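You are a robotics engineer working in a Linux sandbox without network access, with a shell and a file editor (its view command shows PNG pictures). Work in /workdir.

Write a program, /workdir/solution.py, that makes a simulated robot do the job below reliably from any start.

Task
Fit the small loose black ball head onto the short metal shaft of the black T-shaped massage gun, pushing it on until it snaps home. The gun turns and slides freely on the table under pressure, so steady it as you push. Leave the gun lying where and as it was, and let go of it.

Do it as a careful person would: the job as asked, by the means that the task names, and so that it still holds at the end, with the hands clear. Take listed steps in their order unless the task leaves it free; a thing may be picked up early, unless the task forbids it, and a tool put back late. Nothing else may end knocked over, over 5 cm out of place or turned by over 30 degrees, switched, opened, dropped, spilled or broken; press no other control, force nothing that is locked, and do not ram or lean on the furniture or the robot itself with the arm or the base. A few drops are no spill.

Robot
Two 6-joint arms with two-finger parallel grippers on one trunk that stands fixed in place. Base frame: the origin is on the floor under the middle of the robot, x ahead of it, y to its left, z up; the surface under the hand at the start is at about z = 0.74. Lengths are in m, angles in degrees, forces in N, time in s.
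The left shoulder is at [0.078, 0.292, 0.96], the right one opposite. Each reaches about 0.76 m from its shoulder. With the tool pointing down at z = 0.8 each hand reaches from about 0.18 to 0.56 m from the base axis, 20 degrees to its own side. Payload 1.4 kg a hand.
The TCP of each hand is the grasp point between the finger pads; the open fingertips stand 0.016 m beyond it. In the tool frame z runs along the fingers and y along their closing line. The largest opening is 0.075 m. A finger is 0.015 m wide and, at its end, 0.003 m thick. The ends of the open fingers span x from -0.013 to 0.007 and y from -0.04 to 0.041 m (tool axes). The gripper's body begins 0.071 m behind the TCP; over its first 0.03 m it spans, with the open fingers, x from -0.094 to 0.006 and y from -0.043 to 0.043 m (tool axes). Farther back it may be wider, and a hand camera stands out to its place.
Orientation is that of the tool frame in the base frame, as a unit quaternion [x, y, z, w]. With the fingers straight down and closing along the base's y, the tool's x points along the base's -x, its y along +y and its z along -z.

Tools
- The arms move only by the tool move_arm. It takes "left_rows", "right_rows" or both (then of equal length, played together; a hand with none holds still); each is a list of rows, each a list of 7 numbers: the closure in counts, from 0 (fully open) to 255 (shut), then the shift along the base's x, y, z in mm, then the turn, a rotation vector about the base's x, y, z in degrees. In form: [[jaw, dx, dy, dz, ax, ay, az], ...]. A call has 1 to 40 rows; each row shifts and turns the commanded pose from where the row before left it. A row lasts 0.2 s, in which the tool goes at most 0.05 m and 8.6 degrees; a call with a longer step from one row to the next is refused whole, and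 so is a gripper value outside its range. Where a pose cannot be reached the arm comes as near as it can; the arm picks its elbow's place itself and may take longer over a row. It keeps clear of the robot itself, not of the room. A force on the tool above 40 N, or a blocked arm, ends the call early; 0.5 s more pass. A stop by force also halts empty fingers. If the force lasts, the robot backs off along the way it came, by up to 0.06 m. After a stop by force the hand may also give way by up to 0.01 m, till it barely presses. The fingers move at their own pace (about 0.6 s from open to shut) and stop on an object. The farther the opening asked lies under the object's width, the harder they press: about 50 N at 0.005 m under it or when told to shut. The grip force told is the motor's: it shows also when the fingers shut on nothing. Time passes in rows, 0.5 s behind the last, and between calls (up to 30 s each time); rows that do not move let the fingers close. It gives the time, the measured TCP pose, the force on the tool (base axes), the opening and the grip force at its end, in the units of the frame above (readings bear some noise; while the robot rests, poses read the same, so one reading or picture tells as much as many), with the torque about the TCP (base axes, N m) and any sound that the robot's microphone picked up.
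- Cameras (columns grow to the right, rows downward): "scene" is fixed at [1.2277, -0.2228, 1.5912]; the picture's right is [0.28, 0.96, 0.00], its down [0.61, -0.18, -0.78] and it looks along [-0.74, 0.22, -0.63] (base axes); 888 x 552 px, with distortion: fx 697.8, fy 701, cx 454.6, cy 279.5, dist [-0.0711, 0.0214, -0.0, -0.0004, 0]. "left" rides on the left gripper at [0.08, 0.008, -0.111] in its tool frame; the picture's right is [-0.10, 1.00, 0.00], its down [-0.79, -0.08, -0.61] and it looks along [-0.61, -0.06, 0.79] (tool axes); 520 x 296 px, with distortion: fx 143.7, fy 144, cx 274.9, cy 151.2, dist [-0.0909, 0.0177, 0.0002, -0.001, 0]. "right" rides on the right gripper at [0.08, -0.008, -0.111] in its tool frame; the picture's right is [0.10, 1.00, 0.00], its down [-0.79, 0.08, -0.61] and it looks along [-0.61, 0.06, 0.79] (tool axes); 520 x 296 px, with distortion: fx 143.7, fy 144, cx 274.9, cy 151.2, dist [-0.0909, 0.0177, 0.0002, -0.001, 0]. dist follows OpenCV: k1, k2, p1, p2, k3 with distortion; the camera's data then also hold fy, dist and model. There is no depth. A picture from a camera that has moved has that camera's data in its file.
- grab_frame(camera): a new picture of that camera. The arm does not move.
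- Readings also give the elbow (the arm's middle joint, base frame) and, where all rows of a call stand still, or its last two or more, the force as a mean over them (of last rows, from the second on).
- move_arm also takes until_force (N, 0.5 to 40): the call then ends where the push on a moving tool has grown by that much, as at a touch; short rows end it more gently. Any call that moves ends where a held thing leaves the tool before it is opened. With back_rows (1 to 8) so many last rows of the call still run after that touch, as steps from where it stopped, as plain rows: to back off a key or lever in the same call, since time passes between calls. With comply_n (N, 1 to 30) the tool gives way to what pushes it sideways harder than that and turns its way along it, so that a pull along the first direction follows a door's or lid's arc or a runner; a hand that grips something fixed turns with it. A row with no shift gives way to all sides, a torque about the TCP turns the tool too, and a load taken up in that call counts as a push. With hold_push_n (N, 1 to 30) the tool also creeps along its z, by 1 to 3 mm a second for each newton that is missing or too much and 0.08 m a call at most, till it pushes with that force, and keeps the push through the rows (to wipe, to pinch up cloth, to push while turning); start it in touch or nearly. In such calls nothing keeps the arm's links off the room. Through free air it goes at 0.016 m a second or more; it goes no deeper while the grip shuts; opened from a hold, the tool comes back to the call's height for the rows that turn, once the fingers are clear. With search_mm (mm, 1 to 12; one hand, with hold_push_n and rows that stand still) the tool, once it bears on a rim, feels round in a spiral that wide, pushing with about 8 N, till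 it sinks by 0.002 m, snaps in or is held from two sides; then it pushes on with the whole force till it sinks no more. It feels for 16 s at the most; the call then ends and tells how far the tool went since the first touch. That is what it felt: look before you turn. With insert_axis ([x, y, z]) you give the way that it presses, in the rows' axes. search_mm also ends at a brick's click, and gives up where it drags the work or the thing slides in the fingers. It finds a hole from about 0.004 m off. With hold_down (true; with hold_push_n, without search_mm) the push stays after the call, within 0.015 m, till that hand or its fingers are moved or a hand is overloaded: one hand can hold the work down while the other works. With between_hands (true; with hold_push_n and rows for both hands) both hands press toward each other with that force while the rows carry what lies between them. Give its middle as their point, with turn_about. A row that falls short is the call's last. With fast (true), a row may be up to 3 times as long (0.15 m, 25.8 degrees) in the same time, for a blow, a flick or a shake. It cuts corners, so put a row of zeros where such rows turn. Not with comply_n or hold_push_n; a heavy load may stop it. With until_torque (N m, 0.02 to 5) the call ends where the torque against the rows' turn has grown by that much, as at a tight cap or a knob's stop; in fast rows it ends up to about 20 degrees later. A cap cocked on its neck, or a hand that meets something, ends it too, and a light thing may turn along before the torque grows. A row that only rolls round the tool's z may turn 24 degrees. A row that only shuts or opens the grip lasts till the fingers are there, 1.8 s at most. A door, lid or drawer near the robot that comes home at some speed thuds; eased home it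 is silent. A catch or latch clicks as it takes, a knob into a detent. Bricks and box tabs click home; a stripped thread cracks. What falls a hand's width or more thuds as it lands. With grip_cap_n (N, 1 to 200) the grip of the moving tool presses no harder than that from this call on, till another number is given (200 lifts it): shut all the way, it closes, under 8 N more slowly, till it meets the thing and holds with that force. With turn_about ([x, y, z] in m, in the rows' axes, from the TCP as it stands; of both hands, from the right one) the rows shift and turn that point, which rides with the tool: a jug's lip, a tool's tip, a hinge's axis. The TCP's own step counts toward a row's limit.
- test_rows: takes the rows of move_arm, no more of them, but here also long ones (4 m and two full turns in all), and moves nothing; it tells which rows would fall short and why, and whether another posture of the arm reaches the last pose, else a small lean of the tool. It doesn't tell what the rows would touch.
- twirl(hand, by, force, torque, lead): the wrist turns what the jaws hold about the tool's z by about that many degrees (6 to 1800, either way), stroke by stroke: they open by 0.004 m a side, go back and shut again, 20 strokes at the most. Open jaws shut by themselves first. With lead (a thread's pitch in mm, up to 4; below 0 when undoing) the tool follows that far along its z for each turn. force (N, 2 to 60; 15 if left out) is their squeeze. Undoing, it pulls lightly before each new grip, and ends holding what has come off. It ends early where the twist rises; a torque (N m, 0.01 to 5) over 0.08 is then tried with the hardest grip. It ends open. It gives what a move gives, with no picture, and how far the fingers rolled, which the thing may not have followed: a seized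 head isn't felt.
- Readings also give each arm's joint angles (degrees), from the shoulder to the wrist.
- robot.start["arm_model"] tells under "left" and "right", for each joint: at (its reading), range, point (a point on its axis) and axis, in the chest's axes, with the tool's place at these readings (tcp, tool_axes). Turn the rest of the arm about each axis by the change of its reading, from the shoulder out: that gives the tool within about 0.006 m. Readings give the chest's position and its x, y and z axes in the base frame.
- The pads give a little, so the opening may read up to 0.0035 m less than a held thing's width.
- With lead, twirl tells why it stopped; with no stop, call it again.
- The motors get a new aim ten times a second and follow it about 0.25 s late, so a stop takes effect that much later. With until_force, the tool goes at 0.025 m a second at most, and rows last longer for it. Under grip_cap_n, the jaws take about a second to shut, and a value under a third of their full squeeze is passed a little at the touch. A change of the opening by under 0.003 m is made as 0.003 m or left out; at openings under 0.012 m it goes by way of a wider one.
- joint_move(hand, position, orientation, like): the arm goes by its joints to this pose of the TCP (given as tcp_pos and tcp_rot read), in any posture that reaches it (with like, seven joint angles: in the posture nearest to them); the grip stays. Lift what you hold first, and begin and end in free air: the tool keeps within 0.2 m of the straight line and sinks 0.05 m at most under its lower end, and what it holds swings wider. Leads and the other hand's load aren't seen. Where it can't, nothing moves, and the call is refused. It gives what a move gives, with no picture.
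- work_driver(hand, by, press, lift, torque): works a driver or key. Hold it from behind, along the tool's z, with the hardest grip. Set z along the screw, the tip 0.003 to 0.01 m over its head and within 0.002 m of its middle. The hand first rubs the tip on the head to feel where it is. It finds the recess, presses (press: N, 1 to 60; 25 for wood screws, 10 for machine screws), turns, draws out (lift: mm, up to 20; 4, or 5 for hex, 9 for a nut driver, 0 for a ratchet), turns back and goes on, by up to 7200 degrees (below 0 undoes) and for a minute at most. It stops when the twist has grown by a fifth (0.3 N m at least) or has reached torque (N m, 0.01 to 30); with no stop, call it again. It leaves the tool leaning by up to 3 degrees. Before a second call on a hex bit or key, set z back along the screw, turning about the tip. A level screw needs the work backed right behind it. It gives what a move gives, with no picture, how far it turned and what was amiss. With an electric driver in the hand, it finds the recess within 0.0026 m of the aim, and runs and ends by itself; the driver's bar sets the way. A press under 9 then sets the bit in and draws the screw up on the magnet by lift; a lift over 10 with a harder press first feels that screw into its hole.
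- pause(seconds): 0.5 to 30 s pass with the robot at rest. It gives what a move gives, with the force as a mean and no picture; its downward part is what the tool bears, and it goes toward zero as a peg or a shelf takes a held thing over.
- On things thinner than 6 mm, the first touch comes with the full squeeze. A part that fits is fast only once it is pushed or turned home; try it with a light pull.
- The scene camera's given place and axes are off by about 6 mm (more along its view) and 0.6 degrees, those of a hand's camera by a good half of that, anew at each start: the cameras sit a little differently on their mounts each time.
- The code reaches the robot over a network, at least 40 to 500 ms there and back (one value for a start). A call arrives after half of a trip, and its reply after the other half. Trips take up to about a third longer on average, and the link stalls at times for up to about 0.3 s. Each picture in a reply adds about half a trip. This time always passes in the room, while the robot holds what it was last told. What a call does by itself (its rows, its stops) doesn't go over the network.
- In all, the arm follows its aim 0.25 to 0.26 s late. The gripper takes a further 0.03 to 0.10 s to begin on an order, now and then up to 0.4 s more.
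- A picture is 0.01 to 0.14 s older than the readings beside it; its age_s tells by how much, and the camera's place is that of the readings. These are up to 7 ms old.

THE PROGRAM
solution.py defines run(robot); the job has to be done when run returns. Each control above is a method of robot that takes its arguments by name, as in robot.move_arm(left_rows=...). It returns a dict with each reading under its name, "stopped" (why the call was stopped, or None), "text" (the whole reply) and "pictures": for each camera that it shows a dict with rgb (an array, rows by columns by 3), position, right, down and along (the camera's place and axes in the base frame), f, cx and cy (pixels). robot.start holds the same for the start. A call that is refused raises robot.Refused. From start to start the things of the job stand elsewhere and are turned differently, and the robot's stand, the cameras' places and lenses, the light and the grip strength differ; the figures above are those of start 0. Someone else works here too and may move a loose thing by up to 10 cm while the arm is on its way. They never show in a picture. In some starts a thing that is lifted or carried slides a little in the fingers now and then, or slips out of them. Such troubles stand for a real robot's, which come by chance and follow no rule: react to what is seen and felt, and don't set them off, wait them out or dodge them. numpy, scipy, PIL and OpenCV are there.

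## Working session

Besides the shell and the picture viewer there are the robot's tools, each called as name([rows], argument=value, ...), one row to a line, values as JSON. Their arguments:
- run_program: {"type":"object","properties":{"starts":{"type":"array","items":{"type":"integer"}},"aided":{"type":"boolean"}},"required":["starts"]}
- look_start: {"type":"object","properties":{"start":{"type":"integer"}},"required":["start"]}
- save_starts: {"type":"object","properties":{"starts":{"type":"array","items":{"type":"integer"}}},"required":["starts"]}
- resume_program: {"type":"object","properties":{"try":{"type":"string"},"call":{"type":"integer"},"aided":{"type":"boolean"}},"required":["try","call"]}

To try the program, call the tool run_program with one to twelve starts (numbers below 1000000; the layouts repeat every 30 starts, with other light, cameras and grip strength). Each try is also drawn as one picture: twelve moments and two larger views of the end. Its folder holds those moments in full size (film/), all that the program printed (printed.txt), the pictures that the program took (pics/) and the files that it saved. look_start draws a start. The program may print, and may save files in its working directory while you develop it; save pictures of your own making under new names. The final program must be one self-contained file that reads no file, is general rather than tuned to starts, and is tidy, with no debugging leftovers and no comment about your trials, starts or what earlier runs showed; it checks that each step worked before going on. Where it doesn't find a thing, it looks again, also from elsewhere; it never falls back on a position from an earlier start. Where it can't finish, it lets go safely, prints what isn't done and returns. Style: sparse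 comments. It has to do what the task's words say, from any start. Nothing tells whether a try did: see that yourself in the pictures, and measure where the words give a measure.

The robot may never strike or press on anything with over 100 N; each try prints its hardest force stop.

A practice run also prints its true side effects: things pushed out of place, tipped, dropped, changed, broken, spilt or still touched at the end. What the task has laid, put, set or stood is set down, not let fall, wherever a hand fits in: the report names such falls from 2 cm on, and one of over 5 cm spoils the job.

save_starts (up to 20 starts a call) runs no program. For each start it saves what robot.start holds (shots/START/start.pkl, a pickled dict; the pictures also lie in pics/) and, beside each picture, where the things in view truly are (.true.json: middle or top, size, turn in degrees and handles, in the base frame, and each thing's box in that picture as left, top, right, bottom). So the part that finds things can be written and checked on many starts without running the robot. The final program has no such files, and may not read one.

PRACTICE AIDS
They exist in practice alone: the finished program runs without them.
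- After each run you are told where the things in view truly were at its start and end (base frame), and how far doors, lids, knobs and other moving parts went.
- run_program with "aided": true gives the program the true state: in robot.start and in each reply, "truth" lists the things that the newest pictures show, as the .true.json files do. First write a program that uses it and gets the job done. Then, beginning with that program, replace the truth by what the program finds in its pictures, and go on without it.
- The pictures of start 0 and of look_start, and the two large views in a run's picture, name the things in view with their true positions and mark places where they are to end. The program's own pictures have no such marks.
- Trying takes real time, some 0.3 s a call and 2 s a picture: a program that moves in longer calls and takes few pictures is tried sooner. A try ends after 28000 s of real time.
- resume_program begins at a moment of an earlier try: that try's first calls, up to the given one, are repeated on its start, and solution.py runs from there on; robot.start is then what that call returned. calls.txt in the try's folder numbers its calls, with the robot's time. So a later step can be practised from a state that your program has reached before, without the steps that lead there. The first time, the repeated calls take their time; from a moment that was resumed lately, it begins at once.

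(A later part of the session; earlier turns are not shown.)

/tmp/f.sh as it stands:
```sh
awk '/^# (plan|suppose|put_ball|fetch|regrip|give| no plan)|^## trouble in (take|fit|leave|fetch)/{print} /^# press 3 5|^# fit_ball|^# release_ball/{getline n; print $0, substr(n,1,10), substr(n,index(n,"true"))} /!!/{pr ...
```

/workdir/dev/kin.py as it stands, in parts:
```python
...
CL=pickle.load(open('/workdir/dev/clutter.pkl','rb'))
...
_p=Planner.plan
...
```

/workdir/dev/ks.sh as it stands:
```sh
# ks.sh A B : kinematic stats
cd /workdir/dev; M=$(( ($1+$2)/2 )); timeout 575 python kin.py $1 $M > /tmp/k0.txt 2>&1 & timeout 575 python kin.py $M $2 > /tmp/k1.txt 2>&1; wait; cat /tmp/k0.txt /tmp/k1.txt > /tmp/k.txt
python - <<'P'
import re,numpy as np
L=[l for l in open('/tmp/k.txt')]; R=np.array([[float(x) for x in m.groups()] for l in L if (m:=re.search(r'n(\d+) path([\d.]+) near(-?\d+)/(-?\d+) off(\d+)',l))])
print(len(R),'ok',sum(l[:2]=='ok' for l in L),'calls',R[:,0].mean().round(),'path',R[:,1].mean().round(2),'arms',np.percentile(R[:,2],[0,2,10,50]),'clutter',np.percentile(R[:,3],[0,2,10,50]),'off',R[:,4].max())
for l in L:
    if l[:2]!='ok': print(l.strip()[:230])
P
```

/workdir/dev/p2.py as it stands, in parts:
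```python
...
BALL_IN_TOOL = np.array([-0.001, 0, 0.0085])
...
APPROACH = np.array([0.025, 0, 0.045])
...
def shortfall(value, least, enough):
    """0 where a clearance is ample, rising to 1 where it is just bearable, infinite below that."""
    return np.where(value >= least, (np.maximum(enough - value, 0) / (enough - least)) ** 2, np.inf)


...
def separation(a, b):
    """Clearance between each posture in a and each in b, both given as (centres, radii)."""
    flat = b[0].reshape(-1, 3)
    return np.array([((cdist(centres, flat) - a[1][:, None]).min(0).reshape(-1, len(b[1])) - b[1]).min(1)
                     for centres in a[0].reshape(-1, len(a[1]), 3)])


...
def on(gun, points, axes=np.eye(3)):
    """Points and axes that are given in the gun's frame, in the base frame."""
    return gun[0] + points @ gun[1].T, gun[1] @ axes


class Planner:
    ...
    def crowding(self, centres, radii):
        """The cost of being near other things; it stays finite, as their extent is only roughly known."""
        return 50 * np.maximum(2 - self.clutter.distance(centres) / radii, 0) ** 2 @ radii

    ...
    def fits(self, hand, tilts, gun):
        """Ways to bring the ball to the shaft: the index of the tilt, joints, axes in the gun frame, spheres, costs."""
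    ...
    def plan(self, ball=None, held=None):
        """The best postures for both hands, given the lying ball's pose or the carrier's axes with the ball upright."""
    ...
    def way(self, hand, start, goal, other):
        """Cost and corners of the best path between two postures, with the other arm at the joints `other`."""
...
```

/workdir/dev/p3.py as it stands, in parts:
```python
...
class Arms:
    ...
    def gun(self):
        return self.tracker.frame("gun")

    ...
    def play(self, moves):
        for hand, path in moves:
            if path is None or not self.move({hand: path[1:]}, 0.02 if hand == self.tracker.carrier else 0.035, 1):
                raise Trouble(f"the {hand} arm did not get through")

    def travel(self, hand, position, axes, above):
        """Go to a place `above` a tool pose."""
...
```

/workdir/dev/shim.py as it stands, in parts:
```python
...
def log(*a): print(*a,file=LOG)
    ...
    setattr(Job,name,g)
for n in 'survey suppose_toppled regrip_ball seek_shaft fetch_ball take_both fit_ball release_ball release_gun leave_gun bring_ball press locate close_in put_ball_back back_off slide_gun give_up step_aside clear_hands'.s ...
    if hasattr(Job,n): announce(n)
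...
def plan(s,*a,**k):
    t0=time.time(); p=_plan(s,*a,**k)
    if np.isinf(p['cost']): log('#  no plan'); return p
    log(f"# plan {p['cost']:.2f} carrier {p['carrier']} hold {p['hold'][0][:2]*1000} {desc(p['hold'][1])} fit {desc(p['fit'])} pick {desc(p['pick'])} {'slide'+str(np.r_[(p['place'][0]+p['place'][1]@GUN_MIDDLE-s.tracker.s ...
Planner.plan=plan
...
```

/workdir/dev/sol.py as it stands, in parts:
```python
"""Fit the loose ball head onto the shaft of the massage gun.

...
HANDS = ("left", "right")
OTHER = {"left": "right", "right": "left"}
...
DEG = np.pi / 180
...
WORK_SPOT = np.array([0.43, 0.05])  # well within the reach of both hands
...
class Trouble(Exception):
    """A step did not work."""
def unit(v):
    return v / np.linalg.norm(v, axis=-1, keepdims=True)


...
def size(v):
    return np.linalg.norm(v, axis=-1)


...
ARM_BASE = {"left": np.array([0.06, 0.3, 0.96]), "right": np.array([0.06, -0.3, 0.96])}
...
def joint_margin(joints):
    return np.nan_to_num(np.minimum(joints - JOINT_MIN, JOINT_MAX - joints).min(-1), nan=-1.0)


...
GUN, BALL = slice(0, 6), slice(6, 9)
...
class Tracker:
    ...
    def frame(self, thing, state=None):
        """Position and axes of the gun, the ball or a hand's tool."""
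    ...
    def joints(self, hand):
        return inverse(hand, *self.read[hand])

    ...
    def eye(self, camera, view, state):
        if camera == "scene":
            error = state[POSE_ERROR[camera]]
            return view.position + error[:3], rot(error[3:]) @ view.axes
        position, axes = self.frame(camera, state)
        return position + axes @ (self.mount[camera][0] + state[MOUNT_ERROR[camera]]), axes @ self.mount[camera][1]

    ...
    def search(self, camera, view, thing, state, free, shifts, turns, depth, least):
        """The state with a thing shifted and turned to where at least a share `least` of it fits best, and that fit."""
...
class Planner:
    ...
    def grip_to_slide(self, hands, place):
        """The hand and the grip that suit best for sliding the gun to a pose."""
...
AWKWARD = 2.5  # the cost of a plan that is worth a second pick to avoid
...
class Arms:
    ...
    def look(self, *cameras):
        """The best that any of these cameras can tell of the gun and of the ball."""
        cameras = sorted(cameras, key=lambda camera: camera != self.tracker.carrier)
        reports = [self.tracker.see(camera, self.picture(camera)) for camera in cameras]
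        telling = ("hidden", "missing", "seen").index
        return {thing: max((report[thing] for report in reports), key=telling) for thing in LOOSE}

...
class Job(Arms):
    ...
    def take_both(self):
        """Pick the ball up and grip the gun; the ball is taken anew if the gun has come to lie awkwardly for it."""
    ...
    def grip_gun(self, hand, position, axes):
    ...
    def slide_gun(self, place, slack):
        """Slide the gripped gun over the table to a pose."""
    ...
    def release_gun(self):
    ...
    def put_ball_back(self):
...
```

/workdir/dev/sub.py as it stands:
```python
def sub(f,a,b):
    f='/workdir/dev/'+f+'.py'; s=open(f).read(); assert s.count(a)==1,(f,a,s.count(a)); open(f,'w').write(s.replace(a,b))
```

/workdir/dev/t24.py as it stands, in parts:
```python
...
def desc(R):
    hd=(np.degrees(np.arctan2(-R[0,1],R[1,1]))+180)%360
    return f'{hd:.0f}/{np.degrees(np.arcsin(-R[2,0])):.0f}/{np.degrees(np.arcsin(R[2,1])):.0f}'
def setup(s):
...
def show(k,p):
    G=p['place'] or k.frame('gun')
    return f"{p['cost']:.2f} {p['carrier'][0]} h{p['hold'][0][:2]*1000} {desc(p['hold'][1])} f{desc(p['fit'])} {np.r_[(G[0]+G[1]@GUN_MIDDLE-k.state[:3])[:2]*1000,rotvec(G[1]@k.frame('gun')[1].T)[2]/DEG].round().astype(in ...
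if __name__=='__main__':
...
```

```bash
cd /workdir/dev; cat sub.py; cat > /tmp/e.py <<'E'
from sub import sub
sub('p2','''            lack = [np.max(min(enough, *values[[0, -1]]) - values) for values, enough in
                    ((table, 0.04), (gun, 0.025), (beam, 0.03), (arm, 0.045), (-self.crowding(centres, radii) / 50, 0))]
''','''            lack = [max(min(enough, *values[[0, -1]]) - values.min(), 0) for values, enough in
                    ((table, 0.04), (gun, 0.025), (beam, 0.03), (arm, 0.045), (-self.crowding(centres, radii) / 50, 0))]
''')
sub('p2','''        return index, joints, axes, spheres, cost + (skew / (45 * DEG)) ** 2 + 0.3 * (1 + axes[:, 2, 2])
''','''        crossed = max(-np.sign(ARM_BASE[hand][1]) * gun[1][1, 0], 0)
        return index, raised, axes, spheres, cost + crossed + (skew / (45 * DEG)) ** 2 + 0.3 * (1 + axes[:, 2, 2])
''')
sub('p2','''    def passage(self, hand, start''','''    def approach(self, start, held):
        """With the gun held: the carrier's axes for fitting, in the gun frame, and its path toward the shaft."""
        hand = self.tracker.carrier
        other = self.tracker.joints(OTHER[hand])
        _, goals, axes, spheres, costs = self.fits(hand, held[None], self.tracker.frame("gun"))
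        costs += 2 * self.care * shortfall(separation(self.spheres(OTHER[hand], other), spheres)[0], 0.012, 0.05)
        for i in np.argsort(costs)[:np.isfinite(costs).sum()]:
            path = self.way(hand, start, goals[i], other)[1]
            if path is not None:
                return axes[i], path
        raise Trouble("there is no way for the ball to the shaft")

    def passage(self, hand, start''')
sub('p3','''        target, axes = on(self.gun, SEAT, self.plan["fit"])
        self.travel(hand, target - axes @ BALL_IN_TOOL, axes, self.gun[1] @ APPROACH)
''','''        self.fit_axes, path = self.planner.approach(self.aim[hand], self.held_axes)
        self.play([(hand, path)])
''')
sub('p3','hand, axes = self.tracker.carrier, self.plan["fit"]','hand, axes = self.tracker.carrier, self.fit_axes')
sub('p3','self.plan["fit"] = self.gun[1].T @ self.held_axes','self.fit_axes = self.gun[1].T @ self.held_axes')
sub('p3','''        """Slide the gripped gun over the table to a pose."""
''','''        """Slide the gripped gun over the table to a pose, or as far toward it as the hand reaches."""
''')
sub('p3','''            if joint_margin(path).min() < -5 * DEG:
                raise Trouble("the gun could not be slid that far")
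            path = np.clip(path, JOINT_MIN, JOINT_MAX)
''','''            reach = np.argmax(np.r_[joint_margin(path) < -5 * DEG, True])
            if reach < 2:
                return
            path, poses = np.clip(path[:reach], JOINT_MIN, JOINT_MAX), poses[:reach]
''')
E
PYTHONPATH=. python /tmp/e.py; grep -n 'plan\["\|"fit"\|self.plan\b' p2.py p3.py
```

```text
def sub(f,a,b):
    f='/workdir/dev/'+f+'.py'; s=open(f).read(); assert s.count(a)==1,(f,a,s.count(a)); open(f,'w').write(s.replace(a,b))
p2.py:184:                            "hold": (positions[i], hold_axes[i]), "fit": fit_axes[j],
p3.py:209:        self.plan = None
p3.py:216:        if np.isinf(plan["cost"]):
p3.py:218:        self.plan = plan
p3.py:258:            return self.tracker.frame("ball")[0], self.plan["pick"]
p3.py:263:            hand = self.plan["carrier"]
p3.py:293:            if plan["cost"] > AWKWARD:
p3.py:295:                if plan["cost"] > self.planner.plan(ball)["cost"] + AWKWARD:
p3.py:299:            if self.grip_gun(OTHER[plan["carrier"]], *plan["hold"]):
p3.py:308:        self.gun_rest, self.plan["place"] = self.gun_rest or self.gun, self.plan["place"] or self.gun
p3.py:495:            self.slide_gun(self.plan["place"], 0.012)
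```

```bash
cd /workdir/dev; cat > /tmp/e.py <<'E'
from sub import sub
sub('p2','''"hold": (positions[i], hold_axes[i]), "fit": fit_axes[j],
''','''"hold": (positions[i], hold_axes[i]),
''')
sub('p2','tilt, joints, fit_axes, fit_spheres, fit_cost = self.fits','tilt, joints, _, fit_spheres, fit_cost = self.fits')
sub('p2','''"""Ways to bring the ball to the shaft: the index of the tilt, joints, axes in the gun frame, spheres, costs."""''',
 '''"""Ways to offer the ball: index of the tilt, joints before the shaft, axes in the gun frame, spheres, costs."""''')
sub('p2','raise Trouble("no grip lets the gun be slid back")','raise Trouble("no grip lets the gun be slid")')
sub('p3','''        self.plan = None
''','')
sub('p3','''        self.misses = 0

    def adopt(self, plan):
        if np.isinf(plan["cost"]):
            raise Trouble("no posture lets both hands work on the gun")
        self.plan = plan
''','''        self.fit_axes = None  # axes of the carrier at the shaft, in the gun frame
        self.misses = 0
''')
sub('p3','self.plan["pick"]','plan["pick"]')
sub('p3','''            self.adopt(self.planner.plan((self.tracker.frame("ball")[0], self.ball_axes)))
            hand = self.plan["carrier"]
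''','''            plan = self.planner.plan((self.tracker.frame("ball")[0], self.ball_axes))
            if np.isinf(plan["cost"]):
                self.draw_gun_near()
                continue
            hand = plan["carrier"]
''')
sub('p3','''    def grip_ball(self, hand):''','''    def draw_gun_near(self):
        """Slide a gun that lies too far out for two hands part of the way toward them."""
        way = np.r_[WORK_SPOT - self.tracker.state[:2], 0]
        if size(way) < 0.08:
            raise Trouble("no posture lets both hands work on the gun")
        place = self.gun[0] + 0.06 * unit(way), self.gun[1]
        if self.grip_gun(*self.planner.grip_to_slide(HANDS, place)):
            self.slide_gun(place, 0.02)
            self.release_gun()

    def grip_ball(self, hand):''')
sub('p3','''        """Pick the ball up and grip the gun; the ball is taken anew if the gun has come to lie awkwardly for it."""
''','''        """Pick the ball up, anew if the gun comes to lie awkwardly for it, and grip the gun; gives its work pose."""
''')
sub('p3','if plan["cost"] > self.planner.plan(ball)["cost"] + AWKWARD:','if plan["cost"] >= self.planner.plan(ball)["cost"] + AWKWARD:')
sub('p3','''            self.adopt(plan)
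            if self.grip_gun(OTHER[plan["carrier"]], *plan["hold"]):
                return
''','''            lay = self.grip_gun(OTHER[plan["carrier"]], *plan["hold"])
            if lay:
                return plan["place"] or lay
''')
sub('p3','''    def grip_gun(self, hand, position, axes):
''','''    def grip_gun(self, hand, position, axes):
        """Gives the pose in which the gun lay, or None if it was moved meanwhile."""
''')
sub('p3','''            return False
        self.gun_rest, self.plan["place"] = self.gun_rest or self.gun, self.plan["place"] or self.gun
''','''            return None
        lay = self.gun
        self.gun_rest = self.gun_rest or lay
''')
sub('p3','''        self.look(hand)
        return True
''','''        self.look(hand)
        return lay
''')
sub('p3','''            self.take_both()
            self.slide_gun(self.plan["place"], 0.012)
''','''            self.slide_gun(self.take_both(), 0.012)
''')
E
PYTHONPATH=. python /tmp/e.py; sed -i "s/ fit {desc(p\['fit'\])}//" shim.py; sed -i "s/step_aside clear_hands'/step_aside clear_hands draw_gun_near'/" shim.py; sed -i "s/ f{desc(p\['fit'\])}//" t24.py; cat p1.py p2.py p3.py > sol.py; bash ks.sh 0 360
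```

```text
360 ok 345 calls 67.0 path 2.06 arms [12.   18.18 28.   41.  ] clutter [ 8.   17.18 32.   69.5 ] off 10.0
** 10 n93 path2.4 near43/59 off0 p2.7rs H2.8rs p2.9rs T:fit_ball/approach:there is no way for the ball t H3.5rs p3.5rs 11s
** 43 n93 path2.7 near30/83 off3 p3.2l gun[ 69 -30] H5.9ls p3.4r down p3.4r H3.5rs p3.4r 8s
** 62 n96 path3.5 near30/54 off0 p2.7ls gun[69 14] H6.1ls p3.5ls down p3.5ls H3.4ls p3.5ls 9s
** 73 n93 path2.6 near28/83 off0 p3.1l gun[44 31] Hinf  p3.4rs down p3.4rs H3.3rs p3.4rs 8s
** 115 n93 path2.2 near37/122 off0 p2.6r gun[53 57] H5.2rs p1.8rs down p1.8rs H1.8rs 12s
** 163 n96 path3.0 near38/83 off0 p3.0l gun[-12  69] Hinf  p3.4rs down p3.4rs H3.5rs p3.4rs 6s
** 189 n84 path2.2 near39/28 off0 p1.7r gun[ 43 -23] H2.6r p3.2rs T:fit_ball/approach:there is no way for the ball t H3.2rs p3.3rs 5s
** 193 n96 path2.6 near27/83 off0 p2.8l gun[27 35] H6.7l p3.4rs down p3.4rs H3.3rs p3.4rs 7s
** 198 n124 path3.6 near40/94 off2 p2.6ls gun[68  2] Hinf  pinf  down pinf  p2.7ls H1.8l 6s
** 223 n96 path2.9 near47/83 off0 p2.9l gun[-47  67] Hinf  p2.3rs down p2.3rs H2.1rs 6s
** 284 n83 path1.9 near40/70 off0 p0.9r gun[60 11] H2.4r T:fit_ball/approach:there is no way for the ball t H3.1rs p3.5rs 4s
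** 313 n96 path2.9 near47/83 off0 p3.3l gun[-30  36] Hinf  p2.2rs down p2.2rs H2.0rs 6s
** 318 n128 path3.7 near47/97 off0 p2.6ls gun[50 45] Hinf  pinf  down pinf  p3.0ls H1.9l 7s
** 343 n96 path2.7 near24/83 off0 p3.2l gun[46 36] Hinf  p3.4rs down p3.4rs H3.4rs p3.4rs 5s
** 348 n128 path3.7 near37/95 off0 p2.6ls gun[69 34] Hinf  pinf  down pinf  p3.2ls H2.1l 5s
```

```bash
cd /workdir/dev; cat > /tmp/t3.py <<'E'
import kin,sol
from kin import *
from t24 import show
np.set_printoptions(precision=0,suppress=True,linewidth=250)
for l in range(30):
    k,P=setup(l)
    if l in CL: P.clutter.distances=CL[l][0]; del P.clutter.distance
    o=[]
    for h in HANDS:
        sol.HANDS=(h,); p=kin._p(P,(k.state[BALL],np.eye(3))); o.append(show(k,p)+' pick '+desc(p['pick']) if 'hold' in p else 'inf')
    sol.HANDS=HANDS; print(l,round(k.state[5]/DEG),*o,sep=' | ')
E
PYTHONPATH=.:$PYTHONPATH python /tmp/t3.py
```

```text
0 | 27 | 3.30 l h[-62. -92.] 259/45/-11  pick 160/30/0 | 2.08 r h[-60. -42.] 90/-0/0 [-24 -54 140] pick 310/-30/0
1 | -71 | 4.71 l h[-91.  -1.] 357/20/-8 [  68   -2 -120] pick 20/-30/0 | 1.33 r h[-97.   1.] 174/45/-6  pick 110/-15/0
2 | 11 | 2.84 l h[-61. -74.] 265/40/-6 [ 0  0 40] pick 230/-30/0 | 2.98 r h[-61. -43.] 89/-10/8 [ 125 -176  160] pick 320/-30/0
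3 | -95 | 4.51 l h[-61. -92.] 264/45/-6 [-72 -14 100] pick 150/20/0 | 1.98 r h[-95.  -0.] 180/20/0 [-72 -14   0] pick 100/-30/0
4 | -149 | inf | 3.14 r h[-60. -73.] 270/35/0  pick 330/-30/0
5 | 59 | 0.24 l h[-61. -43.] 89/-5/8  pick 240/-30/0 | 2.04 r h[-61. -43.] 89/-5/8 [   0    0 -100] pick 100/-30/0
6 | -107 | 4.29 l h[-59. -61.] 94/-30/-7  pick 110/20/0 | 1.43 r h[-96.   0.] 0/-30/0  pick 100/-30/0
7 | 167 | 1.96 l h[-61. -39.] 95/35/7 [ 38 -76  20] pick 30/-30/0 | 1.42 r h[-61. -61.] 86/-30/7  pick 290/10/0
8 | -109 | inf | 3.04 r h[-61. -74.] 265/40/-6 [-82 -41  20] pick 100/-30/0
9 | -110 | 6.42 l h[-58. -92.] 281/45/11 [ -69 -103  120] pick 180/10/0 | 1.71 r h[-96.  -1.] 4/-30/-7  pick 100/-30/0
10 | 13 | 2.84 l h[-96.  -1.] 183/25/7 [ 0  0 80] pick 230/-30/0 | 2.82 r h[-95.  -0.] 180/20/0 [  0   0 -80] pick 100/-30/0
11 | 66 | 0.75 l h[-96.   1.] 176/30/-7  pick 240/-30/0 | 2.04 r h[-60. -42.] 90/-0/0 [ -6 -51 100] pick 320/-30/0
12 | 178 | 2.25 l h[-60. -38.] 90/40/0  pick 30/-30/0 | 0.87 r h[-60. -42.] 90/-0/0  pick 320/-30/0
13 | -116 | 2.91 l h[-59. -45.] 94/-30/-7  pick 40/10/0 | 3.48 r h[-60. -73.] 270/25/0 [  60 -103  -60] pick 320/-30/0
14 | -62 | 3.48 l h[-61. -72.] 267/20/-8 [  0   0 120] pick 240/-30/0 | 0.89 r h[-96.   1.] 175/35/-7  pick 100/-25/0
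15 | -55 | 4.57 l h[-91.  -1.] 357/20/-8 [ 111  -46 -120] pick 30/-30/0 | 1.17 r h[-61. -43.] 89/-5/8  pick 100/-30/0
16 | 122 | 0.71 l h[-61. -39.] 94/30/7  pick 230/-30/0 | 2.30 r h[-60. -41.] 90/5/0 [  20 -116   40] pick 330/-30/0
17 | 2 | 2.92 l h[-62. -74.] 259/45/-11  pick 140/20/0 | 2.44 r h[-61. -45.] 86/-30/7 [ 35 -55 -60] pick 100/-25/0
18 | 128 | 2.59 l h[-61. -38.] 95/40/6 [-131   -4   60] pick 30/-30/0 | 5.28 r h[-91.   2.] 6/20/15 [-131   -4   60] pick 320/-30/0
19 | 139 | 2.02 l h[-61. -39.] 95/35/7 [-17 -33  40] pick 30/-30/0 | 1.64 r h[-60. -43.] 90/-5/0 [-17 -33  20] pick 320/-30/0
20 | 46 | 1.67 l h[-61. -61.] 86/-30/7  pick 140/25/0 | 1.75 r h[-61. -43.] 89/-5/8 [   0    0 -100] pick 100/-30/0
21 | -83 | 4.40 l h[-60. -74.] 270/45/0 [  -3 -151  120] pick 240/-30/0 | 1.72 r h[-96.   0.] 0/-30/0  pick 90/-30/0
22 | -89 | 4.44 l h[-59. -92.] 276/45/6  pick 40/5/0 | 1.85 r h[-96.   1.] 177/25/-7 [ -29 -149    0] pick 100/-30/0
23 | 135 | 1.30 l h[-61. -40.] 92/15/8 [  0   0 -40] pick 240/-30/0 | 2.27 r h[-60. -42.] 90/-0/0 [ 70 -68  20] pick 300/-25/0
24 | -7 | 3.66 l h[-62. -74.] 260/40/-12 [   2 -170   20] pick 160/10/0 | 2.42 r h[-96.   1.] 177/25/-7 [   2 -170  -80] pick 100/-30/0
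25 | 143 | 1.97 l h[-61. -41.] 91/5/8 [  0   0 -60] pick 240/-20/0 | 2.38 r h[-61. -42.] 90/-0/8 [59 52 20] pick 300/-20/0
26 | 10 | 2.10 l h[-96.   1.] 175/35/-7 [-13 -16  80] pick 240/-25/0 | 2.23 r h[-60. -41.] 90/5/0 [  0   0 160] pick 320/-30/0
27 | -85 | inf | 3.26 r h[-60. -74.] 270/45/0 [-170 -161   20] pick 120/-5/0
28 | -77 | 3.93 l h[-61. -73.] 265/35/-7 [-63 -58 120] pick 240/-30/0 | 2.43 r h[-95.  -1.] 183/20/8 [-63 -58 -20] pick 90/-30/0
29 | -18 | 3.54 l h[-61. -74.] 264/45/-6 [ -46 -100   60] pick 240/-0/0 | 2.12 r h[-96.   1.] 175/35/-7 [ -46 -100  -60] pick 110/-25/0
```

```bash
cd /workdir; python - <<'E'
import glob,re,numpy as np
n=0
for f in sorted(glob.glob('runs/*/log.txt')):
    t=open(f).read(); m=re.search(r'^GUNS (.*)$',t,re.M)
    if not m: continue
    G=np.array(eval(m[1])); 
    if len(G)<10: continue
    n+=1
    L=t.split('\n'); grip=[int(l.split()[0]) for l in L if re.search(r' g3[6-9]\.\d',l) and l.startswith('  ')]
    first=grip[0] if grip else 1e9
    H=G[G[:,0]<first]; d=H[-1,1:3]-H[0,1:3]
    # ball moves: count of plans
    if np.hypot(*d)>.02: print(f.split('/')[1],(d*1000).round(),H[-1,3]-H[0,3],end=' ; ')
print(n)
E
```

```text
034_start8 [-59. -31.] -6.0 ; 042_start37 [ 56. -51.] 2.0 ; 043_start53 [-17. -89.] -1.0 ; 044_start52 [-6. 45.] 25.0 ; 046_start103 [61. 41.] 0.0 ; 046_start52 [-66.  41.] 1.0 ; 046_start58 [-75. -62.] 0.0 ; 049_start103 [36. 37.] -2.0 ; 049_start110 [ 51. -55.] 2.0 ; 78
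```

```bash
cd /workdir/dev; cat > /tmp/e.py <<'E'
from sub import sub
sub('p2','''        crossed = max(-np.sign(ARM_BASE[hand][1]) * gun[1][1, 0], 0)
''','')
sub('p2','cost + crossed + ','cost + ')
sub('p3','AWKWARD = 2.5','AWKWARD = 3.5')
E
PYTHONPATH=. python /tmp/e.py; cat p1.py p2.py p3.py > sol.py; cat xt.py; cat > xd.py <<'E'
# shim that sets the ball down once
import shim, sol
from shim import *
_f=Job.fetch_ball
def f(s):
    _f(s)
    if not hasattr(s,'done'):
        s.done=1; s.put_ball_back(); log('TILT',S['truth']['ball head']['tilt'],S['truth']['ball head']['yaw'],np.round(s.ball_axes[:,2],2)*100); _f(s)
Job.fetch_ball=f
class Stop(BaseException): pass
_b=Job.back_off
def b(s):
    s.nb=getattr(s,'nb',0)+1
    if s.nb>3: raise Stop()
    _b(s)
Job.back_off=b
def run(robot):
    try: shim.run(robot)
    except Stop: print('stopped')
E
cd ..; printf "import sys; sys.path.insert(0,'/workdir/dev')\nfrom xd import run\n" > solution.py
```

```text
import shim,sol
from sol import *
_run=sol.run
def exp(robot):
    class J(Job):
        first=True
        def take_both(s):
            if J.first:
                J.first=False; s.fetch_ball(); hand=s.tracker.carrier
                rng=np.random.default_rng(int(s.ball_rest[0]*1e6)); a=rng.uniform(0,2*np.pi)
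                s.ball_axes=rot(14*DEG*np.array([np.cos(a),np.sin(a),0])); s.put_ball_back(); s.ball_axes=np.eye(3)
            super().take_both()
    sol.Job=J
    _run(robot)
sol.run=exp
run=shim.run
```

run_program(starts=[135,136,137,163], aided=true)

```text
start 135: the program ran to its end; ended at 474 s after 443 calls; force stops 0; side effects: gun head is still touched; massage gun is still touched; picture: runs/064_start135/film.png
truly, at the start (base frame, m): massage gun middle [0.331, 0.058, 0.76], turned -55.0 degrees; ball head middle [0.37, -0.06, 0.755], turned -90.0 degrees; mate cup middle [0.558, -0.217, 0.788], turned -90.0 degrees; flask cup middle [0.558, -0.315, 0.972], turned -70.0 degrees; flat side panel middle [0.615, 0.269, 0.74], its own corners [[0.508, 0.327, 0.74], [0.507, 0.215, 0.74], [0.721, 0.211, 0.74], [0.723, 0.323, 0.74]], 100% lying open; vacuum flask middle [0.558, -0.315, 0.857], turned -70.0 degrees; phone middle [0.647, -0.07, 0.79], turned -130.0 degrees; flat side panel middle [0.676, 0.261, 0.741], its own corners [[0.572, 0.323, 0.741], [0.565, 0.212, 0.741], [0.78, 0.199, 0.74], [0.787, 0.31, 0.74]], 100% lying open; inner tier steel tube middle [0.567, 0.552, 0.951], turned -164.0 degrees; panel sleeve middle [0.566, 0.556, 0.951], turned -164.0 degrees; inner tier side panel middle [0.566, 0.556, 0.85], its own corners [[0.55, 0.61, 0.758], [0.582, 0.502, 0.758], [0.582, 0.502, 0.942], [0.55, 0.61, 0.942]], 5% lying open; pen middle [0.55, -0.41, 0.745], turned -30.0 degrees; carton lid middle [0.733, -0.138, 0.795], turned to -0.0 degrees (shut 0.0, open 170.0)
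truly, at the end (base frame, m): massage gun middle [0.332, 0.058, 0.76], turned -55.0 degrees; ball head middle [0.408, 0.009, 0.755], turned -38.0 degrees; phone middle [0.647, -0.07, 0.79], turned -130.0 degrees; mate cup middle [0.558, -0.217, 0.788], turned -90.0 degrees; loose steel tube middle [0.729, 0.054, 0.745], turned -90.0 degrees; loose steel tube middle [0.741, 0.028, 0.745], turned -92.0 degrees; flat side panel middle [0.615, 0.269, 0.74], its own corners [[0.508, 0.327, 0.74], [0.507, 0.215, 0.74], [0.721, 0.211, 0.74], [0.723, 0.323, 0.74]], 100% lying open; green carton middle [0.733, -0.138, 0.767], turned -129.0 degrees; carton lid middle [0.733, -0.138, 0.795], turned to -0.0 degrees (shut 0.0, open 170.0); loose steel tube middle [0.77, 0.04, 0.745], turned -92.0 degrees; loose steel tube middle [0.775, 0.008, 0.745], turned -92.0 degrees; flat side panel middle [0.676, 0.261, 0.741], its own corners [[0.572, 0.323, 0.741], [0.565, 0.212, 0.741], [0.78, 0.199, 0.74], [0.787, 0.31, 0.74]], 100% lying open
truly, parts that move: carton lid turns from 0 (shut) to 170 (open) degrees: -0 at the start, -0 to -0 on the way, -0 at the end
stopped

start 136: the program ran to its end; ended at 208 s after 181 calls; force stops 0; side effects: none; picture: runs/064_start136/film.png
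truly, at the start (base frame, m): massage gun middle [0.4, 0.205, 0.76], turned 122.0 degrees; ball head middle [0.37, -0.06, 0.755], turned -90.0 degrees; mate cup middle [0.558, -0.217, 0.788], turned -90.0 degrees; flask cup middle [0.558, -0.315, 0.972], turned -70.0 degrees; flat side panel middle [0.615, 0.269, 0.74], its own corners [[0.509, 0.327, 0.74], [0.507, 0.215, 0.74], [0.722, 0.211, 0.74], [0.724, 0.323, 0.74]], 100% lying open; inner tier steel tube middle [0.567, 0.552, 0.951], turned -164.0 degrees; vacuum flask middle [0.558, -0.315, 0.857], turned -70.0 degrees; panel sleeve middle [0.566, 0.556, 0.951], turned -164.0 degrees; phone middle [0.647, -0.07, 0.79], turned -130.0 degrees; inner tier side panel middle [0.566, 0.556, 0.85], its own corners [[0.55, 0.61, 0.758], [0.582, 0.502, 0.758], [0.582, 0.502, 0.942], [0.55, 0.61, 0.942]], 5% lying open; flat side panel middle [0.676, 0.261, 0.741], its own corners [[0.572, 0.323, 0.741], [0.565, 0.212, 0.741], [0.78, 0.198, 0.74], [0.787, 0.31, 0.74]], 100% lying open
truly, at the end (base frame, m): massage gun middle [0.401, 0.201, 0.76], turned 119.0 degrees; ball head middle [0.324, 0.243, 0.761], turned -47.0 degrees; flat side panel middle [0.615, 0.269, 0.74], its own corners [[0.509, 0.327, 0.74], [0.507, 0.215, 0.74], [0.722, 0.211, 0.74], [0.724, 0.323, 0.74]], 100% lying open; flat side panel middle [0.676, 0.261, 0.741], its own corners [[0.572, 0.323, 0.741], [0.565, 0.212, 0.741], [0.78, 0.198, 0.74], [0.787, 0.31, 0.74]], 100% lying open; phone middle [0.647, -0.07, 0.79], turned -130.0 degrees; loose steel tube middle [0.729, 0.053, 0.745], turned -90.0 degrees; loose steel tube middle [0.741, 0.028, 0.745], turned -92.0 degrees; loose steel tube middle [0.77, 0.04, 0.745], turned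 -92.0 degrees; loose steel tube middle [0.775, 0.008, 0.745], turned -92.0 degrees; inner tier side panel middle [0.566, 0.556, 0.85], its own corners [[0.55, 0.61, 0.758], [0.582, 0.502, 0.758], [0.582, 0.502, 0.942], [0.55, 0.61, 0.942]], 5% lying open; mate cup middle [0.558, -0.217, 0.788], turned -90.0 degrees; inner tier steel tube middle [0.567, 0.552, 0.748], turned -164.0 degrees; inner tier steel tube middle [0.567, 0.552, 0.951], turned -164.0 degrees; panel sleeve middle [0.566, 0.556, 0.748], turned -164.0 degrees; panel sleeve middle [0.566, 0.556, 0.951], turned -164.0 degrees; carton lid middle [0.733, -0.138, 0.795], turned to -0.0 degrees (shut 0.0, open 170.0)
truly, parts that move: carton lid turns from 0 (shut) to 170 (open) degrees: -0 at the start, -0 to -0 on the way, -0 at the end

start 137: the program ran to its end; ended at 175 s after 144 calls; force stops 0; side effects: none; picture: runs/064_start137/film.png
truly, at the start (base frame, m): massage gun middle [0.399, 0.15, 0.76], turned 2.0 degrees; ball head middle [0.47, -0.06, 0.755], turned -90.0 degrees; mate cup middle [0.658, -0.217, 0.788], turned -90.0 degrees; flat side panel middle [0.715, 0.269, 0.74], its own corners [[0.609, 0.327, 0.74], [0.607, 0.215, 0.74], [0.822, 0.211, 0.74], [0.824, 0.323, 0.74]], 100% lying open; inner tier steel tube middle [0.667, 0.552, 0.951], turned -164.0 degrees; panel sleeve middle [0.666, 0.556, 0.951], turned -164.0 degrees; flask cup middle [0.658, -0.315, 0.972], turned -70.0 degrees; vacuum flask middle [0.658, -0.315, 0.857], turned -70.0 degrees; inner tier side panel middle [0.666, 0.556, 0.85], its own corners [[0.65, 0.61, 0.758], [0.682, 0.502, 0.758], [0.682, 0.502, 0.942], [0.65, 0.61, 0.942]], 5% lying open; phone middle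 [0.747, -0.07, 0.79], turned -130.0 degrees
truly, at the end (base frame, m): massage gun middle [0.403, 0.143, 0.76], turned 2.0 degrees; ball head middle [0.475, 0.193, 0.761], turned -163.0 degrees; flat side panel middle [0.715, 0.269, 0.74], its own corners [[0.609, 0.327, 0.74], [0.607, 0.215, 0.74], [0.822, 0.211, 0.74], [0.824, 0.323, 0.74]], 100% lying open; inner tier side panel middle [0.666, 0.556, 0.85], its own corners [[0.65, 0.61, 0.758], [0.682, 0.502, 0.758], [0.682, 0.502, 0.942], [0.65, 0.61, 0.942]], 5% lying open; inner tier steel tube middle [0.667, 0.552, 0.748], turned -164.0 degrees; panel sleeve middle [0.666, 0.556, 0.748], turned -164.0 degrees; flat side panel middle [0.776, 0.261, 0.741], its own corners [[0.672, 0.323, 0.741], [0.665, 0.212, 0.741], [0.88, 0.198, 0.74], [0.887, 0.31, 0.74]], 100% lying open
truly, parts that move: carton lid turns from 0 (shut) to 170 (open) degrees: -0 at the start, -0 to -0 on the way, -0 at the end

start 163: the program ran to its end; ended at 218 s after 165 calls; force stops 0; side effects: gun head is still touched; massage gun is still touched; picture: runs/064_start163/film.png
truly, at the start (base frame, m): massage gun middle [0.343, 0.124, 0.76], turned -116.0 degrees; ball head middle [0.37, -0.11, 0.755], turned -90.0 degrees; flat side panel middle [0.615, 0.219, 0.74], its own corners [[0.509, 0.277, 0.74], [0.507, 0.165, 0.74], [0.722, 0.161, 0.74], [0.724, 0.273, 0.74]], 100% lying open; mate cup middle [0.558, -0.267, 0.788], turned -90.0 degrees; inner tier steel tube middle [0.567, 0.502, 0.951], turned -164.0 degrees; panel sleeve middle [0.566, 0.506, 0.951], turned -164.0 degrees; inner tier side panel middle [0.566, 0.506, 0.85], its own corners [[0.55, 0.56, 0.758], [0.582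, 0.452, 0.758], [0.582, 0.452, 0.942], [0.55, 0.56, 0.942]], 5% lying open; phone middle [0.647, -0.12, 0.79], turned -130.0 degrees; flat side panel middle [0.676, 0.211, 0.741], its own corners [[0.572, 0.273, 0.741], [0.565, 0.162, 0.741], [0.78, 0.148, 0.74], [0.787, 0.26, 0.74]], 100% lying open; flask cup middle [0.558, -0.365, 0.972], turned -70.0 degrees; vacuum flask middle [0.558, -0.365, 0.857], turned -70.0 degrees; panel sleeve middle [0.566, 0.506, 0.748], turned -164.0 degrees; carton lid middle [0.733, -0.188, 0.795], turned to -0.0 degrees (shut 0.0, open 170.0)
truly, at the end (base frame, m): massage gun middle [0.343, 0.124, 0.76], turned -116.0 degrees; ball head middle [0.419, 0.232, 0.903], turned 115.0 degrees; flat side panel middle [0.615, 0.219, 0.74], its own corners [[0.509, 0.277, 0.74], [0.507, 0.165, 0.74], [0.722, 0.161, 0.74], [0.724, 0.273, 0.74]], 100% lying open; flat side panel middle [0.676, 0.211, 0.741], its own corners [[0.572, 0.273, 0.741], [0.565, 0.162, 0.741], [0.78, 0.148, 0.74], [0.787, 0.26, 0.74]], 100% lying open; rack shelf middle [0.786, 0.476, 0.85], turned -164.0 degrees
truly, parts that move: carton lid turns from 0 (shut) to 170 (open) degrees: -0 at the start, -0 to -0 on the way, -0 at the end
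stopped
```

```bash
cd /workdir; for s in 135 136 137 163; do echo == $s; grep -A12 '^TILT' runs/064_start$s/log.txt | head -1; bash /tmp/f.sh 064_start$s | cut -c1-130; done; grep -n -A40 '^TILT' runs/064_start135/log.txt | grep -v '^[0-9]*-L' | cut -c1-150 | head -40
```

```text
== 135
TILT 21 107.0 [ 33. -38.  87.]
# fetch_ball
# plan 0.41 carrier right hold [-60.8 -42.5] 89/-5/8 pick 110/-25/0  0.2s
# put_ball_back
# release_ball    40  56. true[ 71.7 -79.4  -7. ] t21 
# fetch_ball
# plan 1.34 carrier right hold [-60.8 -43. ] 89/-10/8 pick 310/-0/0  0.9s
# plan 0.38 carrier right hold [-60.8 -43. ] 89/-10/8 pick 110/-29/-1  0.1s
# fit_ball    74 100. true[53.7 -5.7 45. ] t7 
# press 3 5   104 127. true[28.3 -0.2  3. ] t11 
# regrip_ball
## trouble in fit_ball the ball fell off the shaft
# fetch_ball
# plan 1.48 carrier right hold [-60.8 -43. ] 89/-10/8 pick 310/-0/0  0.8s
# plan 0.34 carrier right hold [-60.8 -43. ] 89/-10/8 pick 110/-29/-1  0.0s
# fit_ball   160 198. true[55.1 -5.5 44. ] t49 
# press 3 5   184 218. true[27.7 -4.6 -6. ] t49 
# press 3 5   205 237. true[27.9 -6.  -7. ] t49 
# press 3 5   227 256. true[ 26.1 -12.   -7. ] t49 
## trouble in fit_ball the ball does not go onto the shaft
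# plan 0.72 carrier right hold [-60.8 -43. ] 89/-10/8 pick 110/-29/-1  0.0s
# fit_ball   248 279. true[58.4 -7.8 43. ] t48 
# press 3 5   269 296. true[27.9 -6.  -7. ] t49 
# press 3 5   291 315. true[27.6 -8.2 -7. ] t50 
# press 3 5   310 331. true[ 27.7 -13.2  -7. ] t49 
## trouble in fit_ball the ball does not go onto the shaft
# suppose_toppled
#  no plan
# plan 1.26 carrier right hold [-60.8 -43. ] 89/-10/8 pick 290/-0/0  0.4s
# put_ball_back
# release_ball   329 358. true[79.3 -9.7 -7. ] t55 
# fetch_ball
# plan 1.65 carrier right hold [-60.8 -43. ] 89/-10/8 pick 290/-0/0  1.2s
# plan 0.76 carrier right hold [-60.8 -43. ] 89/-10/8 pick 110/-29/-0  0.0s
# fit_ball   369 410. true[57.6 -7.2 44. ] t81 
# press 3 5   392 430. true[28.2 -3.8 -5. ] t85 
# press 3 5   417 453. true[27.3 -6.8 -6. ] t83 
# press 3 5   440 471. true[ 26.3 -13.4  -6. ] t84 
## trouble in fit_ball the ball does not go onto the shaft
== 136
TILT 27 -90.0 [-33. -38.  87.]
# fetch_ball
# plan 0.75 carrier left hold [-60.8 -39. ] 94/30/7 pick 230/-30/0  0.1s
# put_ball_back
# release_ball    34  46. true[-254.5  117.5   -7. ] t27 
# fetch_ball
# plan 0.77 carrier left hold [-60.8 -39. ] 94/30/7 pick 230/-0/-0  0.1s
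# plan 0.81 carrier left hold [-60.8 -39. ] 94/30/7 pick 230/-29/-1  0.0s
# fit_ball    83 113. true[ 56.6  10.6  44. ] t9 
# press 3 5   117 146. true[28.3 -0.2  3. ] t11 
# regrip_ball
  154 186.0  !!', {'heard': 'snap'})
# release_ball   158 189. true[28.3 -0.9  0. ] t1 
== 137
TILT 27 49.0 [ 43.  25.  87.]
# fetch_ball
# plan 2.30 carrier left hold [-95.5  -0.8] 183/25/7 pick 250/-30/0 slide[  0   0  80] 3.6s
# put_ball_back
# release_ball    33  51. true[   0.4 -235.7   -7. ] t27 
# fetch_ball
# plan 3.15 carrier left hold [-96.   -0.8] 184/30/7 pick 30/-0/0 slide[  0   0  60] 1.9s
# plan 2.33 carrier left hold [-96.   -0.8] 184/30/7 pick 250/-28/0 slide[  0   0  60] 0.1s
# fit_ball   106 144. true[54.9 -2.4 41. ] t5 
  120 153.8  !!', {'heard': 'snap'})
# release_ball   124 156. true[29.2 -0.8 -3. ] t3 
== 163
TILT 27 73.0 [ 32.  38.  87.]
# fetch_ball
# plan 1.79 carrier left hold [-60. -45.] 90/-30/0 pick 70/15/0  2.1s
# put_ball_back
# release_ball    58  81. true[152.9  81.2  -7. ] t27 
# fetch_ball
# plan 1.76 carrier left hold [-60. -45.] 90/-30/0 pick 50/45/0  1.5s
# plan 1.83 carrier left hold [-60. -45.] 90/-30/0 pick 249/14/0  0.8s
# fit_ball ## trouble ## trouble in fit_ball there is no way for the ball to the shaft
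# plan 3.21 carrier left hold [-60. -45.] 90/-30/0 pick 249/14/0  1.3s
# fit_ball ## trouble ## trouble in fit_ball there is no way for the ball to the shaft
# plan 6.09 carrier left hold [-60. -45.] 90/-30/0 pick 249/14/0  1.2s
# plan 6.00 carrier left hold [-60. -45.] 90/-30/0 pick 70/45/0  4.3s
# fit_ball ## trouble ## trouble in fit_ball there is no way for the ball to the shaft
# plan 6.68 carrier left hold [-60. -45.] 90/-30/0 pick 249/14/0  0.9s
# plan 6.67 carrier left hold [-60. -45.] 90/-30/0 pick 70/45/0  3.7s
# fit_ball ## trouble ## trouble in fit_ball there is no way for the ball to the shaft
57:TILT 21 107.0 [ 33. -38.  87.]
58-# fetch_ball
59-# locate gun
61-# locate ball
63-# plan 1.34 carrier right hold [-60.8 -43. ] 89/-10/8 pick 310/-0/0  0.9s
64-# close_in right ball [-1.   0.   8.5] [ 2.   0.7  1.6]
65-   47  61.9 move r3 p[368.4 -59.  826.4] F[-4.2 -3.4  0.3] g75.0 true[ 71.7 -79.4  -7. ] t21 
67-   49  63.9 move r6 p[368.8 -53.1 793.8] F[ 1.4  0.2  1.4] g75.0 true[ 71.7 -79.4  -7. ] t21 
69-   51  65.8 move r5 p[367.4 -49.4 774.2] F[-0.4 -0.1  2. ] g75.0 true[ 71.7 -79.4  -7. ] t21 
71-   53  67.3 move r1 p[367.6 -49.1 774.2] F[ 0.5 -0.1  1.4] g55.0 true[ 71.7 -79.4  -7. ] t21 
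72-   54  68.7 move r4 p[367.1 -48.6 767. ] F[ 0.6  1.3  1.5] g55.0 true[ 71.7 -79.4  -7. ] t21 
74-   56  70.2 move r1 p[366.4 -48.9 766. ] F[ 0.9  0.9  1.1] g46.0 true[ 71.7 -79.4  -7. ] t21 
75-   57  71.5 move r4 p[367.8 -50.2 764.2] F[ 0.4  1.3  2.1] g46.0 true[ 71.7 -79.4  -7. ] t21 
77-   59  73.4 move r1 p[367.9 -50.2 763.7] F[ 0.4  0.6  1.6] g24.8 true[ 71.7 -79.4  -7. ] t21 
78-   60  75.0 move r5 p[363.6 -54.8 812.4] F[ 2.1  2.9 -3.9] g24.8 true[ 73.5 -85.5  41. ] t21 
80-# locate gun
82-# plan 0.38 carrier right hold [-60.8 -43. ] 89/-10/8 pick 110/-29/-1  0.1s
83-# close_in left gun [ 0.  0.  6.] [ 2.5  1.5  2.5]
84-   63  78.0 move r7 p[ 420.5 -153.6  812.2] F[-2.2 -1.   0. ] g24.8 true[183.1 -96.3  42. ] t21 
85-   64  83.2 move l23 p[ 322.2   69.1  829.4] F[ 0.4  0.1  1.5] g75.0 true[183.1 -96.3  42. ] t21 
87-   66  85.5 move l7 p[ 324.9   73.4  792.4] F[-0.6 -0.8  2.2] g75.0 true[183.7 -95.5  42. ] t21 
89-   68  86.5 move l1 p[ 324.4   73.9  791.1] F[ 0.1 -1.8  1.2] g64.0 true[183.7 -95.5  42. ] t21 
90-   69  88.3 move l6 p[ 327.3   71.8  765.5] F[-0.8 -0.3  2.6] g64.0 true[183.7 -95.5  43. ] t21 
91-   70  89.7 move l4 p[ 325.3   72.9  763.2] F[ 0.1 -0.5  2. ] g64.0 true[183.7 -95.5  43. ] t21 
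93-   72  91.8 move l1 p[ 325.2   73.7  761.9] F[-1.1  0.6  0.9] g36.6 true[184.5 -96.1  43. ] t21 
95-# slide_gun 0.012
96-# fit_ball
97-   74 100.2 move r38 p[423.7  -0.8 820.6] F[-1.1 -0.6  1.8] g24.8 true[53.7 -5.7 45. ] t7 
```

```bash
cd /workdir; awk '/^# press 3 5/{c++} c==1' runs/064_start135/log.txt | cut -c1-175 | head -34; grep -E '^L +(13|14|34|35)[0-9] (right|left )' runs/064_start135/log.txt | cut -c1-130; cat dev/pp.py
```

```text
# press 3 5
  104 127.1 move l6 p[ 324.1   72.9  761.9] F[ 0.2 -0.8  4. ] g36.6 r6 p[ 409.9   26.2  778.2] F[-1.9 -3.2  5.1] g27.6 true[28.3 -0.2  3. ] t11 
L 105 right ss c1 g45/56 b46/46 est[ 27.9   0.3   4.1] true[28.3 -0.2  3. ] tilt11/1 dg[-5.4 -3.9  0. ]-0.5 db[-5.5 -3.5  1.2]
L 106 left  ss c1 g59/68 b38/38 est[ 27.9   0.3   3.5] true[28.3 -0.2  3. ] tilt11/1 dg[-5.5 -4.1  0.2]-0.5 db[-5.6 -3.6  0.8]
# press -6 0
  107 129.9 move l8 p[ 323.4   75.6  761.3] F[ 2.  -1.9  4.3] g36.6 r8 p[ 414.6   21.7  778.9] F[ 1.1  4.4  0.9] g27.6 true[28.3 -0.2  3. ] t11 
L 108 right ss c2 g43/59 b46/46 est[ 28.6   0.6   4.5] true[28.3 -0.2  3. ] tilt11/1 dg[-5.2 -4.2 -0. ]-0.4 db[-4.6 -4.2  1.5]
L 109 left  ss c6 g60/70 b40/40 est[ 28.6   0.5   3.5] true[28.3 -0.2  3. ] tilt11/1 dg[-5.6 -3.1 -0.1]-0.4 db[-5.1 -3.   0.4]
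# press 0 0
  110 132.7 move l7 p[ 325.1   73.9  762.1] F[-0.3 -0.1  0.5] g36.6 r7 p[ 414.    23.8  778.6] F[ 1.8 -0.2  0.1] g27.6 true[ 31.7   1.2   2. ] t11 
# regrip_ball
  111 133.6 move r1 p[ 413.5   23.8  778.8] F[-1.2 -0.8  0.9] g44.5 true[37.  -8.7 -7. ] t55 
L 112 left  ss c16 g58/70 b67/67 est[34.7 -7.9 -3.2] true[37.  -8.7 -7. ] tilt55/1 dg[-5.  -3.9  0.1]-0.4 db[-5.9 -1.6  3.9]
L 113 right ss c18 g43/54 b79/79 est[36.8 -8.4 -5.3] true[37.  -8.7 -7. ] tilt55/1 dg[-5.9 -3.1  0.1]-0.3 db[-5.9 -2.8  1.7]
L 114 left  ss c0 g57/70 b65/65 est[36.8 -8.3 -5.5] true[37.  -8.7 -7. ] tilt55/1 dg[-5.9 -3.1  0.2]-0.3 db[-5.8 -2.8  1.6]
L 115 right ss c0 g44/54 b79/79 est[36.9 -8.4 -5.6] true[37.  -8.7 -7. ] tilt55/1 dg[-5.8 -3.1  0.1]-0.3 db[-5.8 -2.9  1.5]
## trouble in regrip_ball the ball fell off the shaft
## trouble in fit_ball the ball fell off the shaft
# back_off
  116 136.0 move r1 p[ 413.3   24.4  778.8] F[-0.5 -0.7  0.6] g74.6 true[37.  -8.7 -7. ] t55 
  117 137.2 move r3 p[ 409.5   22.5  810.5] F[-4.  -2.4 -0.7] g74.6 true[37.  -8.7 -7. ] t55 
# leave_gun
# slide_gun 0.005
# release_gun
  118 138.2 move l1 p[ 325.    73.8  762. ] F[ 0.3 -0.8  0.7] g64.6 true[37.  -8.7 -7. ] t55 
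# step_aside right
  119 139.8 move r5 p[411.6 -59.7 846.7] F[ 1.7  0.1 -1.7] g74.6 true[37.  -8.7 -7. ] t55 
  120 141.4 move l5 p[ 321.8   78.3  814.5] F[ 0.7 -0.7 -3.5] g64.6 true[37.  -8.7 -7. ] t55 
# clear_hands
# step_aside left
  121 142.9 move l4 p[ 320.4   80.8  908.3] F[-0.3  1.7 -2.4] g64.6 true[37.  -8.7 -7. ] t55 
# step_aside right
# locate gun
L 122 scene ss c1 g77/100 b100/100 est[36.8 -8.1 -5.9] true[37.  -8.7 -7. ] tilt55/1 dg[-5.  -3.7 -0. ]-0.6 db[-4.9 -3.3  1. ]
L 131 right ss c1 g51/70 b100/100 r88/100 est[36.9 -8.4 -6.1] true[37.  -8.7 -7. ] tilt55/1 dg[-4.9 -3.7  0.2]-0.6 db[-5.  -3.6  1
L 133 right ss c0 g35/58 b90/100 r86/100 est[36.9 -8.4 -6.1] true[37.  -8.7 -7. ] tilt55/1 dg[-4.8 -3.7  0.2]-0.6 db[-5.  -3.6  1.
L 137 right hs c0 b92/98 est[36.9 -8.4 -6.1] true[37.  -8.7 -7. ] tilt55/1 dg[-4.8 -3.7  0.2]-0.6 db[-5.  -3.6  1. ]
L 143 right hs c1 b98/100 est[36.9 -8.4 -6.1] true[37.  -8.7 -7. ] tilt55/1 dg[-4.8 -3.7  0.2]-0.6 db[-4.9 -3.6  1. ]
L 146 right ss c1 g13/20 b42/42 est[ 38.2 -12.2  41.7] true[ 37.7 -12.8  41. ] tilt54/1 dg[-4.8 -3.7  0.2]-0.6 db[-4.9 -4.1  0.7]
L 340 right ss c2 g54/64 b100/100 r95/100 est[ 80.  -10.7  -6. ] true[79.3 -9.7 -7. ] tilt55/1 dg[-5.  -4.1  0.2]-0.1 db[-5.5 -5.3
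L 343 right ss c2 g35/56 b100/100 r95/100 est[ 80.1 -10.7  -6.1] true[79.3 -9.7 -7. ] tilt55/1 dg[-5.  -4.1  0.2]-0.1 db[-5.4 -5.4
L 345 right hs c1 b100/100 r91/100 est[ 80.1 -10.7  -6.1] true[79.3 -9.7 -7. ] tilt55/1 dg[-5.  -4.2  0.2]-0.1 db[-5.5 -5.4  1. ]
L 348 right hs c1 b100/100 est[ 80.1 -10.7  -6.1] true[79.3 -9.7 -7. ] tilt55/1 dg[-5.  -4.2  0.1]-0.1 db[-5.4 -5.4  1. ]
L 351 right ss c1 g23/35 b100/100 est[ 80.1 -10.9  -6.1] true[79.3 -9.7 -7. ] tilt55/1 dg[-5.  -4.2  0.2]-0.1 db[-5.5 -5.5  1. ]
L 354 right ss c3 g21/36 b48/48 est[ 79.5 -17.2  39. ] true[ 79.8 -16.1  39. ] tilt57/1 dg[-4.9 -4.2  0.3]-0.0 db[-6.5 -4.9  0.1]
L 359 left  ss c1 g99/100 b29/33 l100/100 est[147.  -19.1  41.2] true[145.8 -18.4  41. ] tilt57/1 dg[-5.1 -4.1  0.2]-0.1 db[-5.7 -
import cv2,numpy as np,sys,glob,os
run=sys.argv[1]; a,b=map(int,sys.argv[2:4]); ims=[]
for f in sorted(glob.glob(f'/workdir/runs/{run}/pics/*.png'),key=lambda f:int(os.path.basename(f).split('_')[0])):
    n=int(os.path.basename(f).split('_')[0])
    if a<=n<=b:
        im=cv2.resize(cv2.imread(f),(520,296),interpolation=cv2.INTER_AREA); cv2.putText(im,os.path.basename(f),(5,18),0,.6,(0,255,255),1); ims.append(im)
ims+=[np.zeros_like(ims[0])]*(-len(ims)%3)
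cv2.imwrite('/workdir/dev/v.png',np.vstack([np.hstack(ims[i:i+3]) for i in range(0,len(ims),3)]))
```

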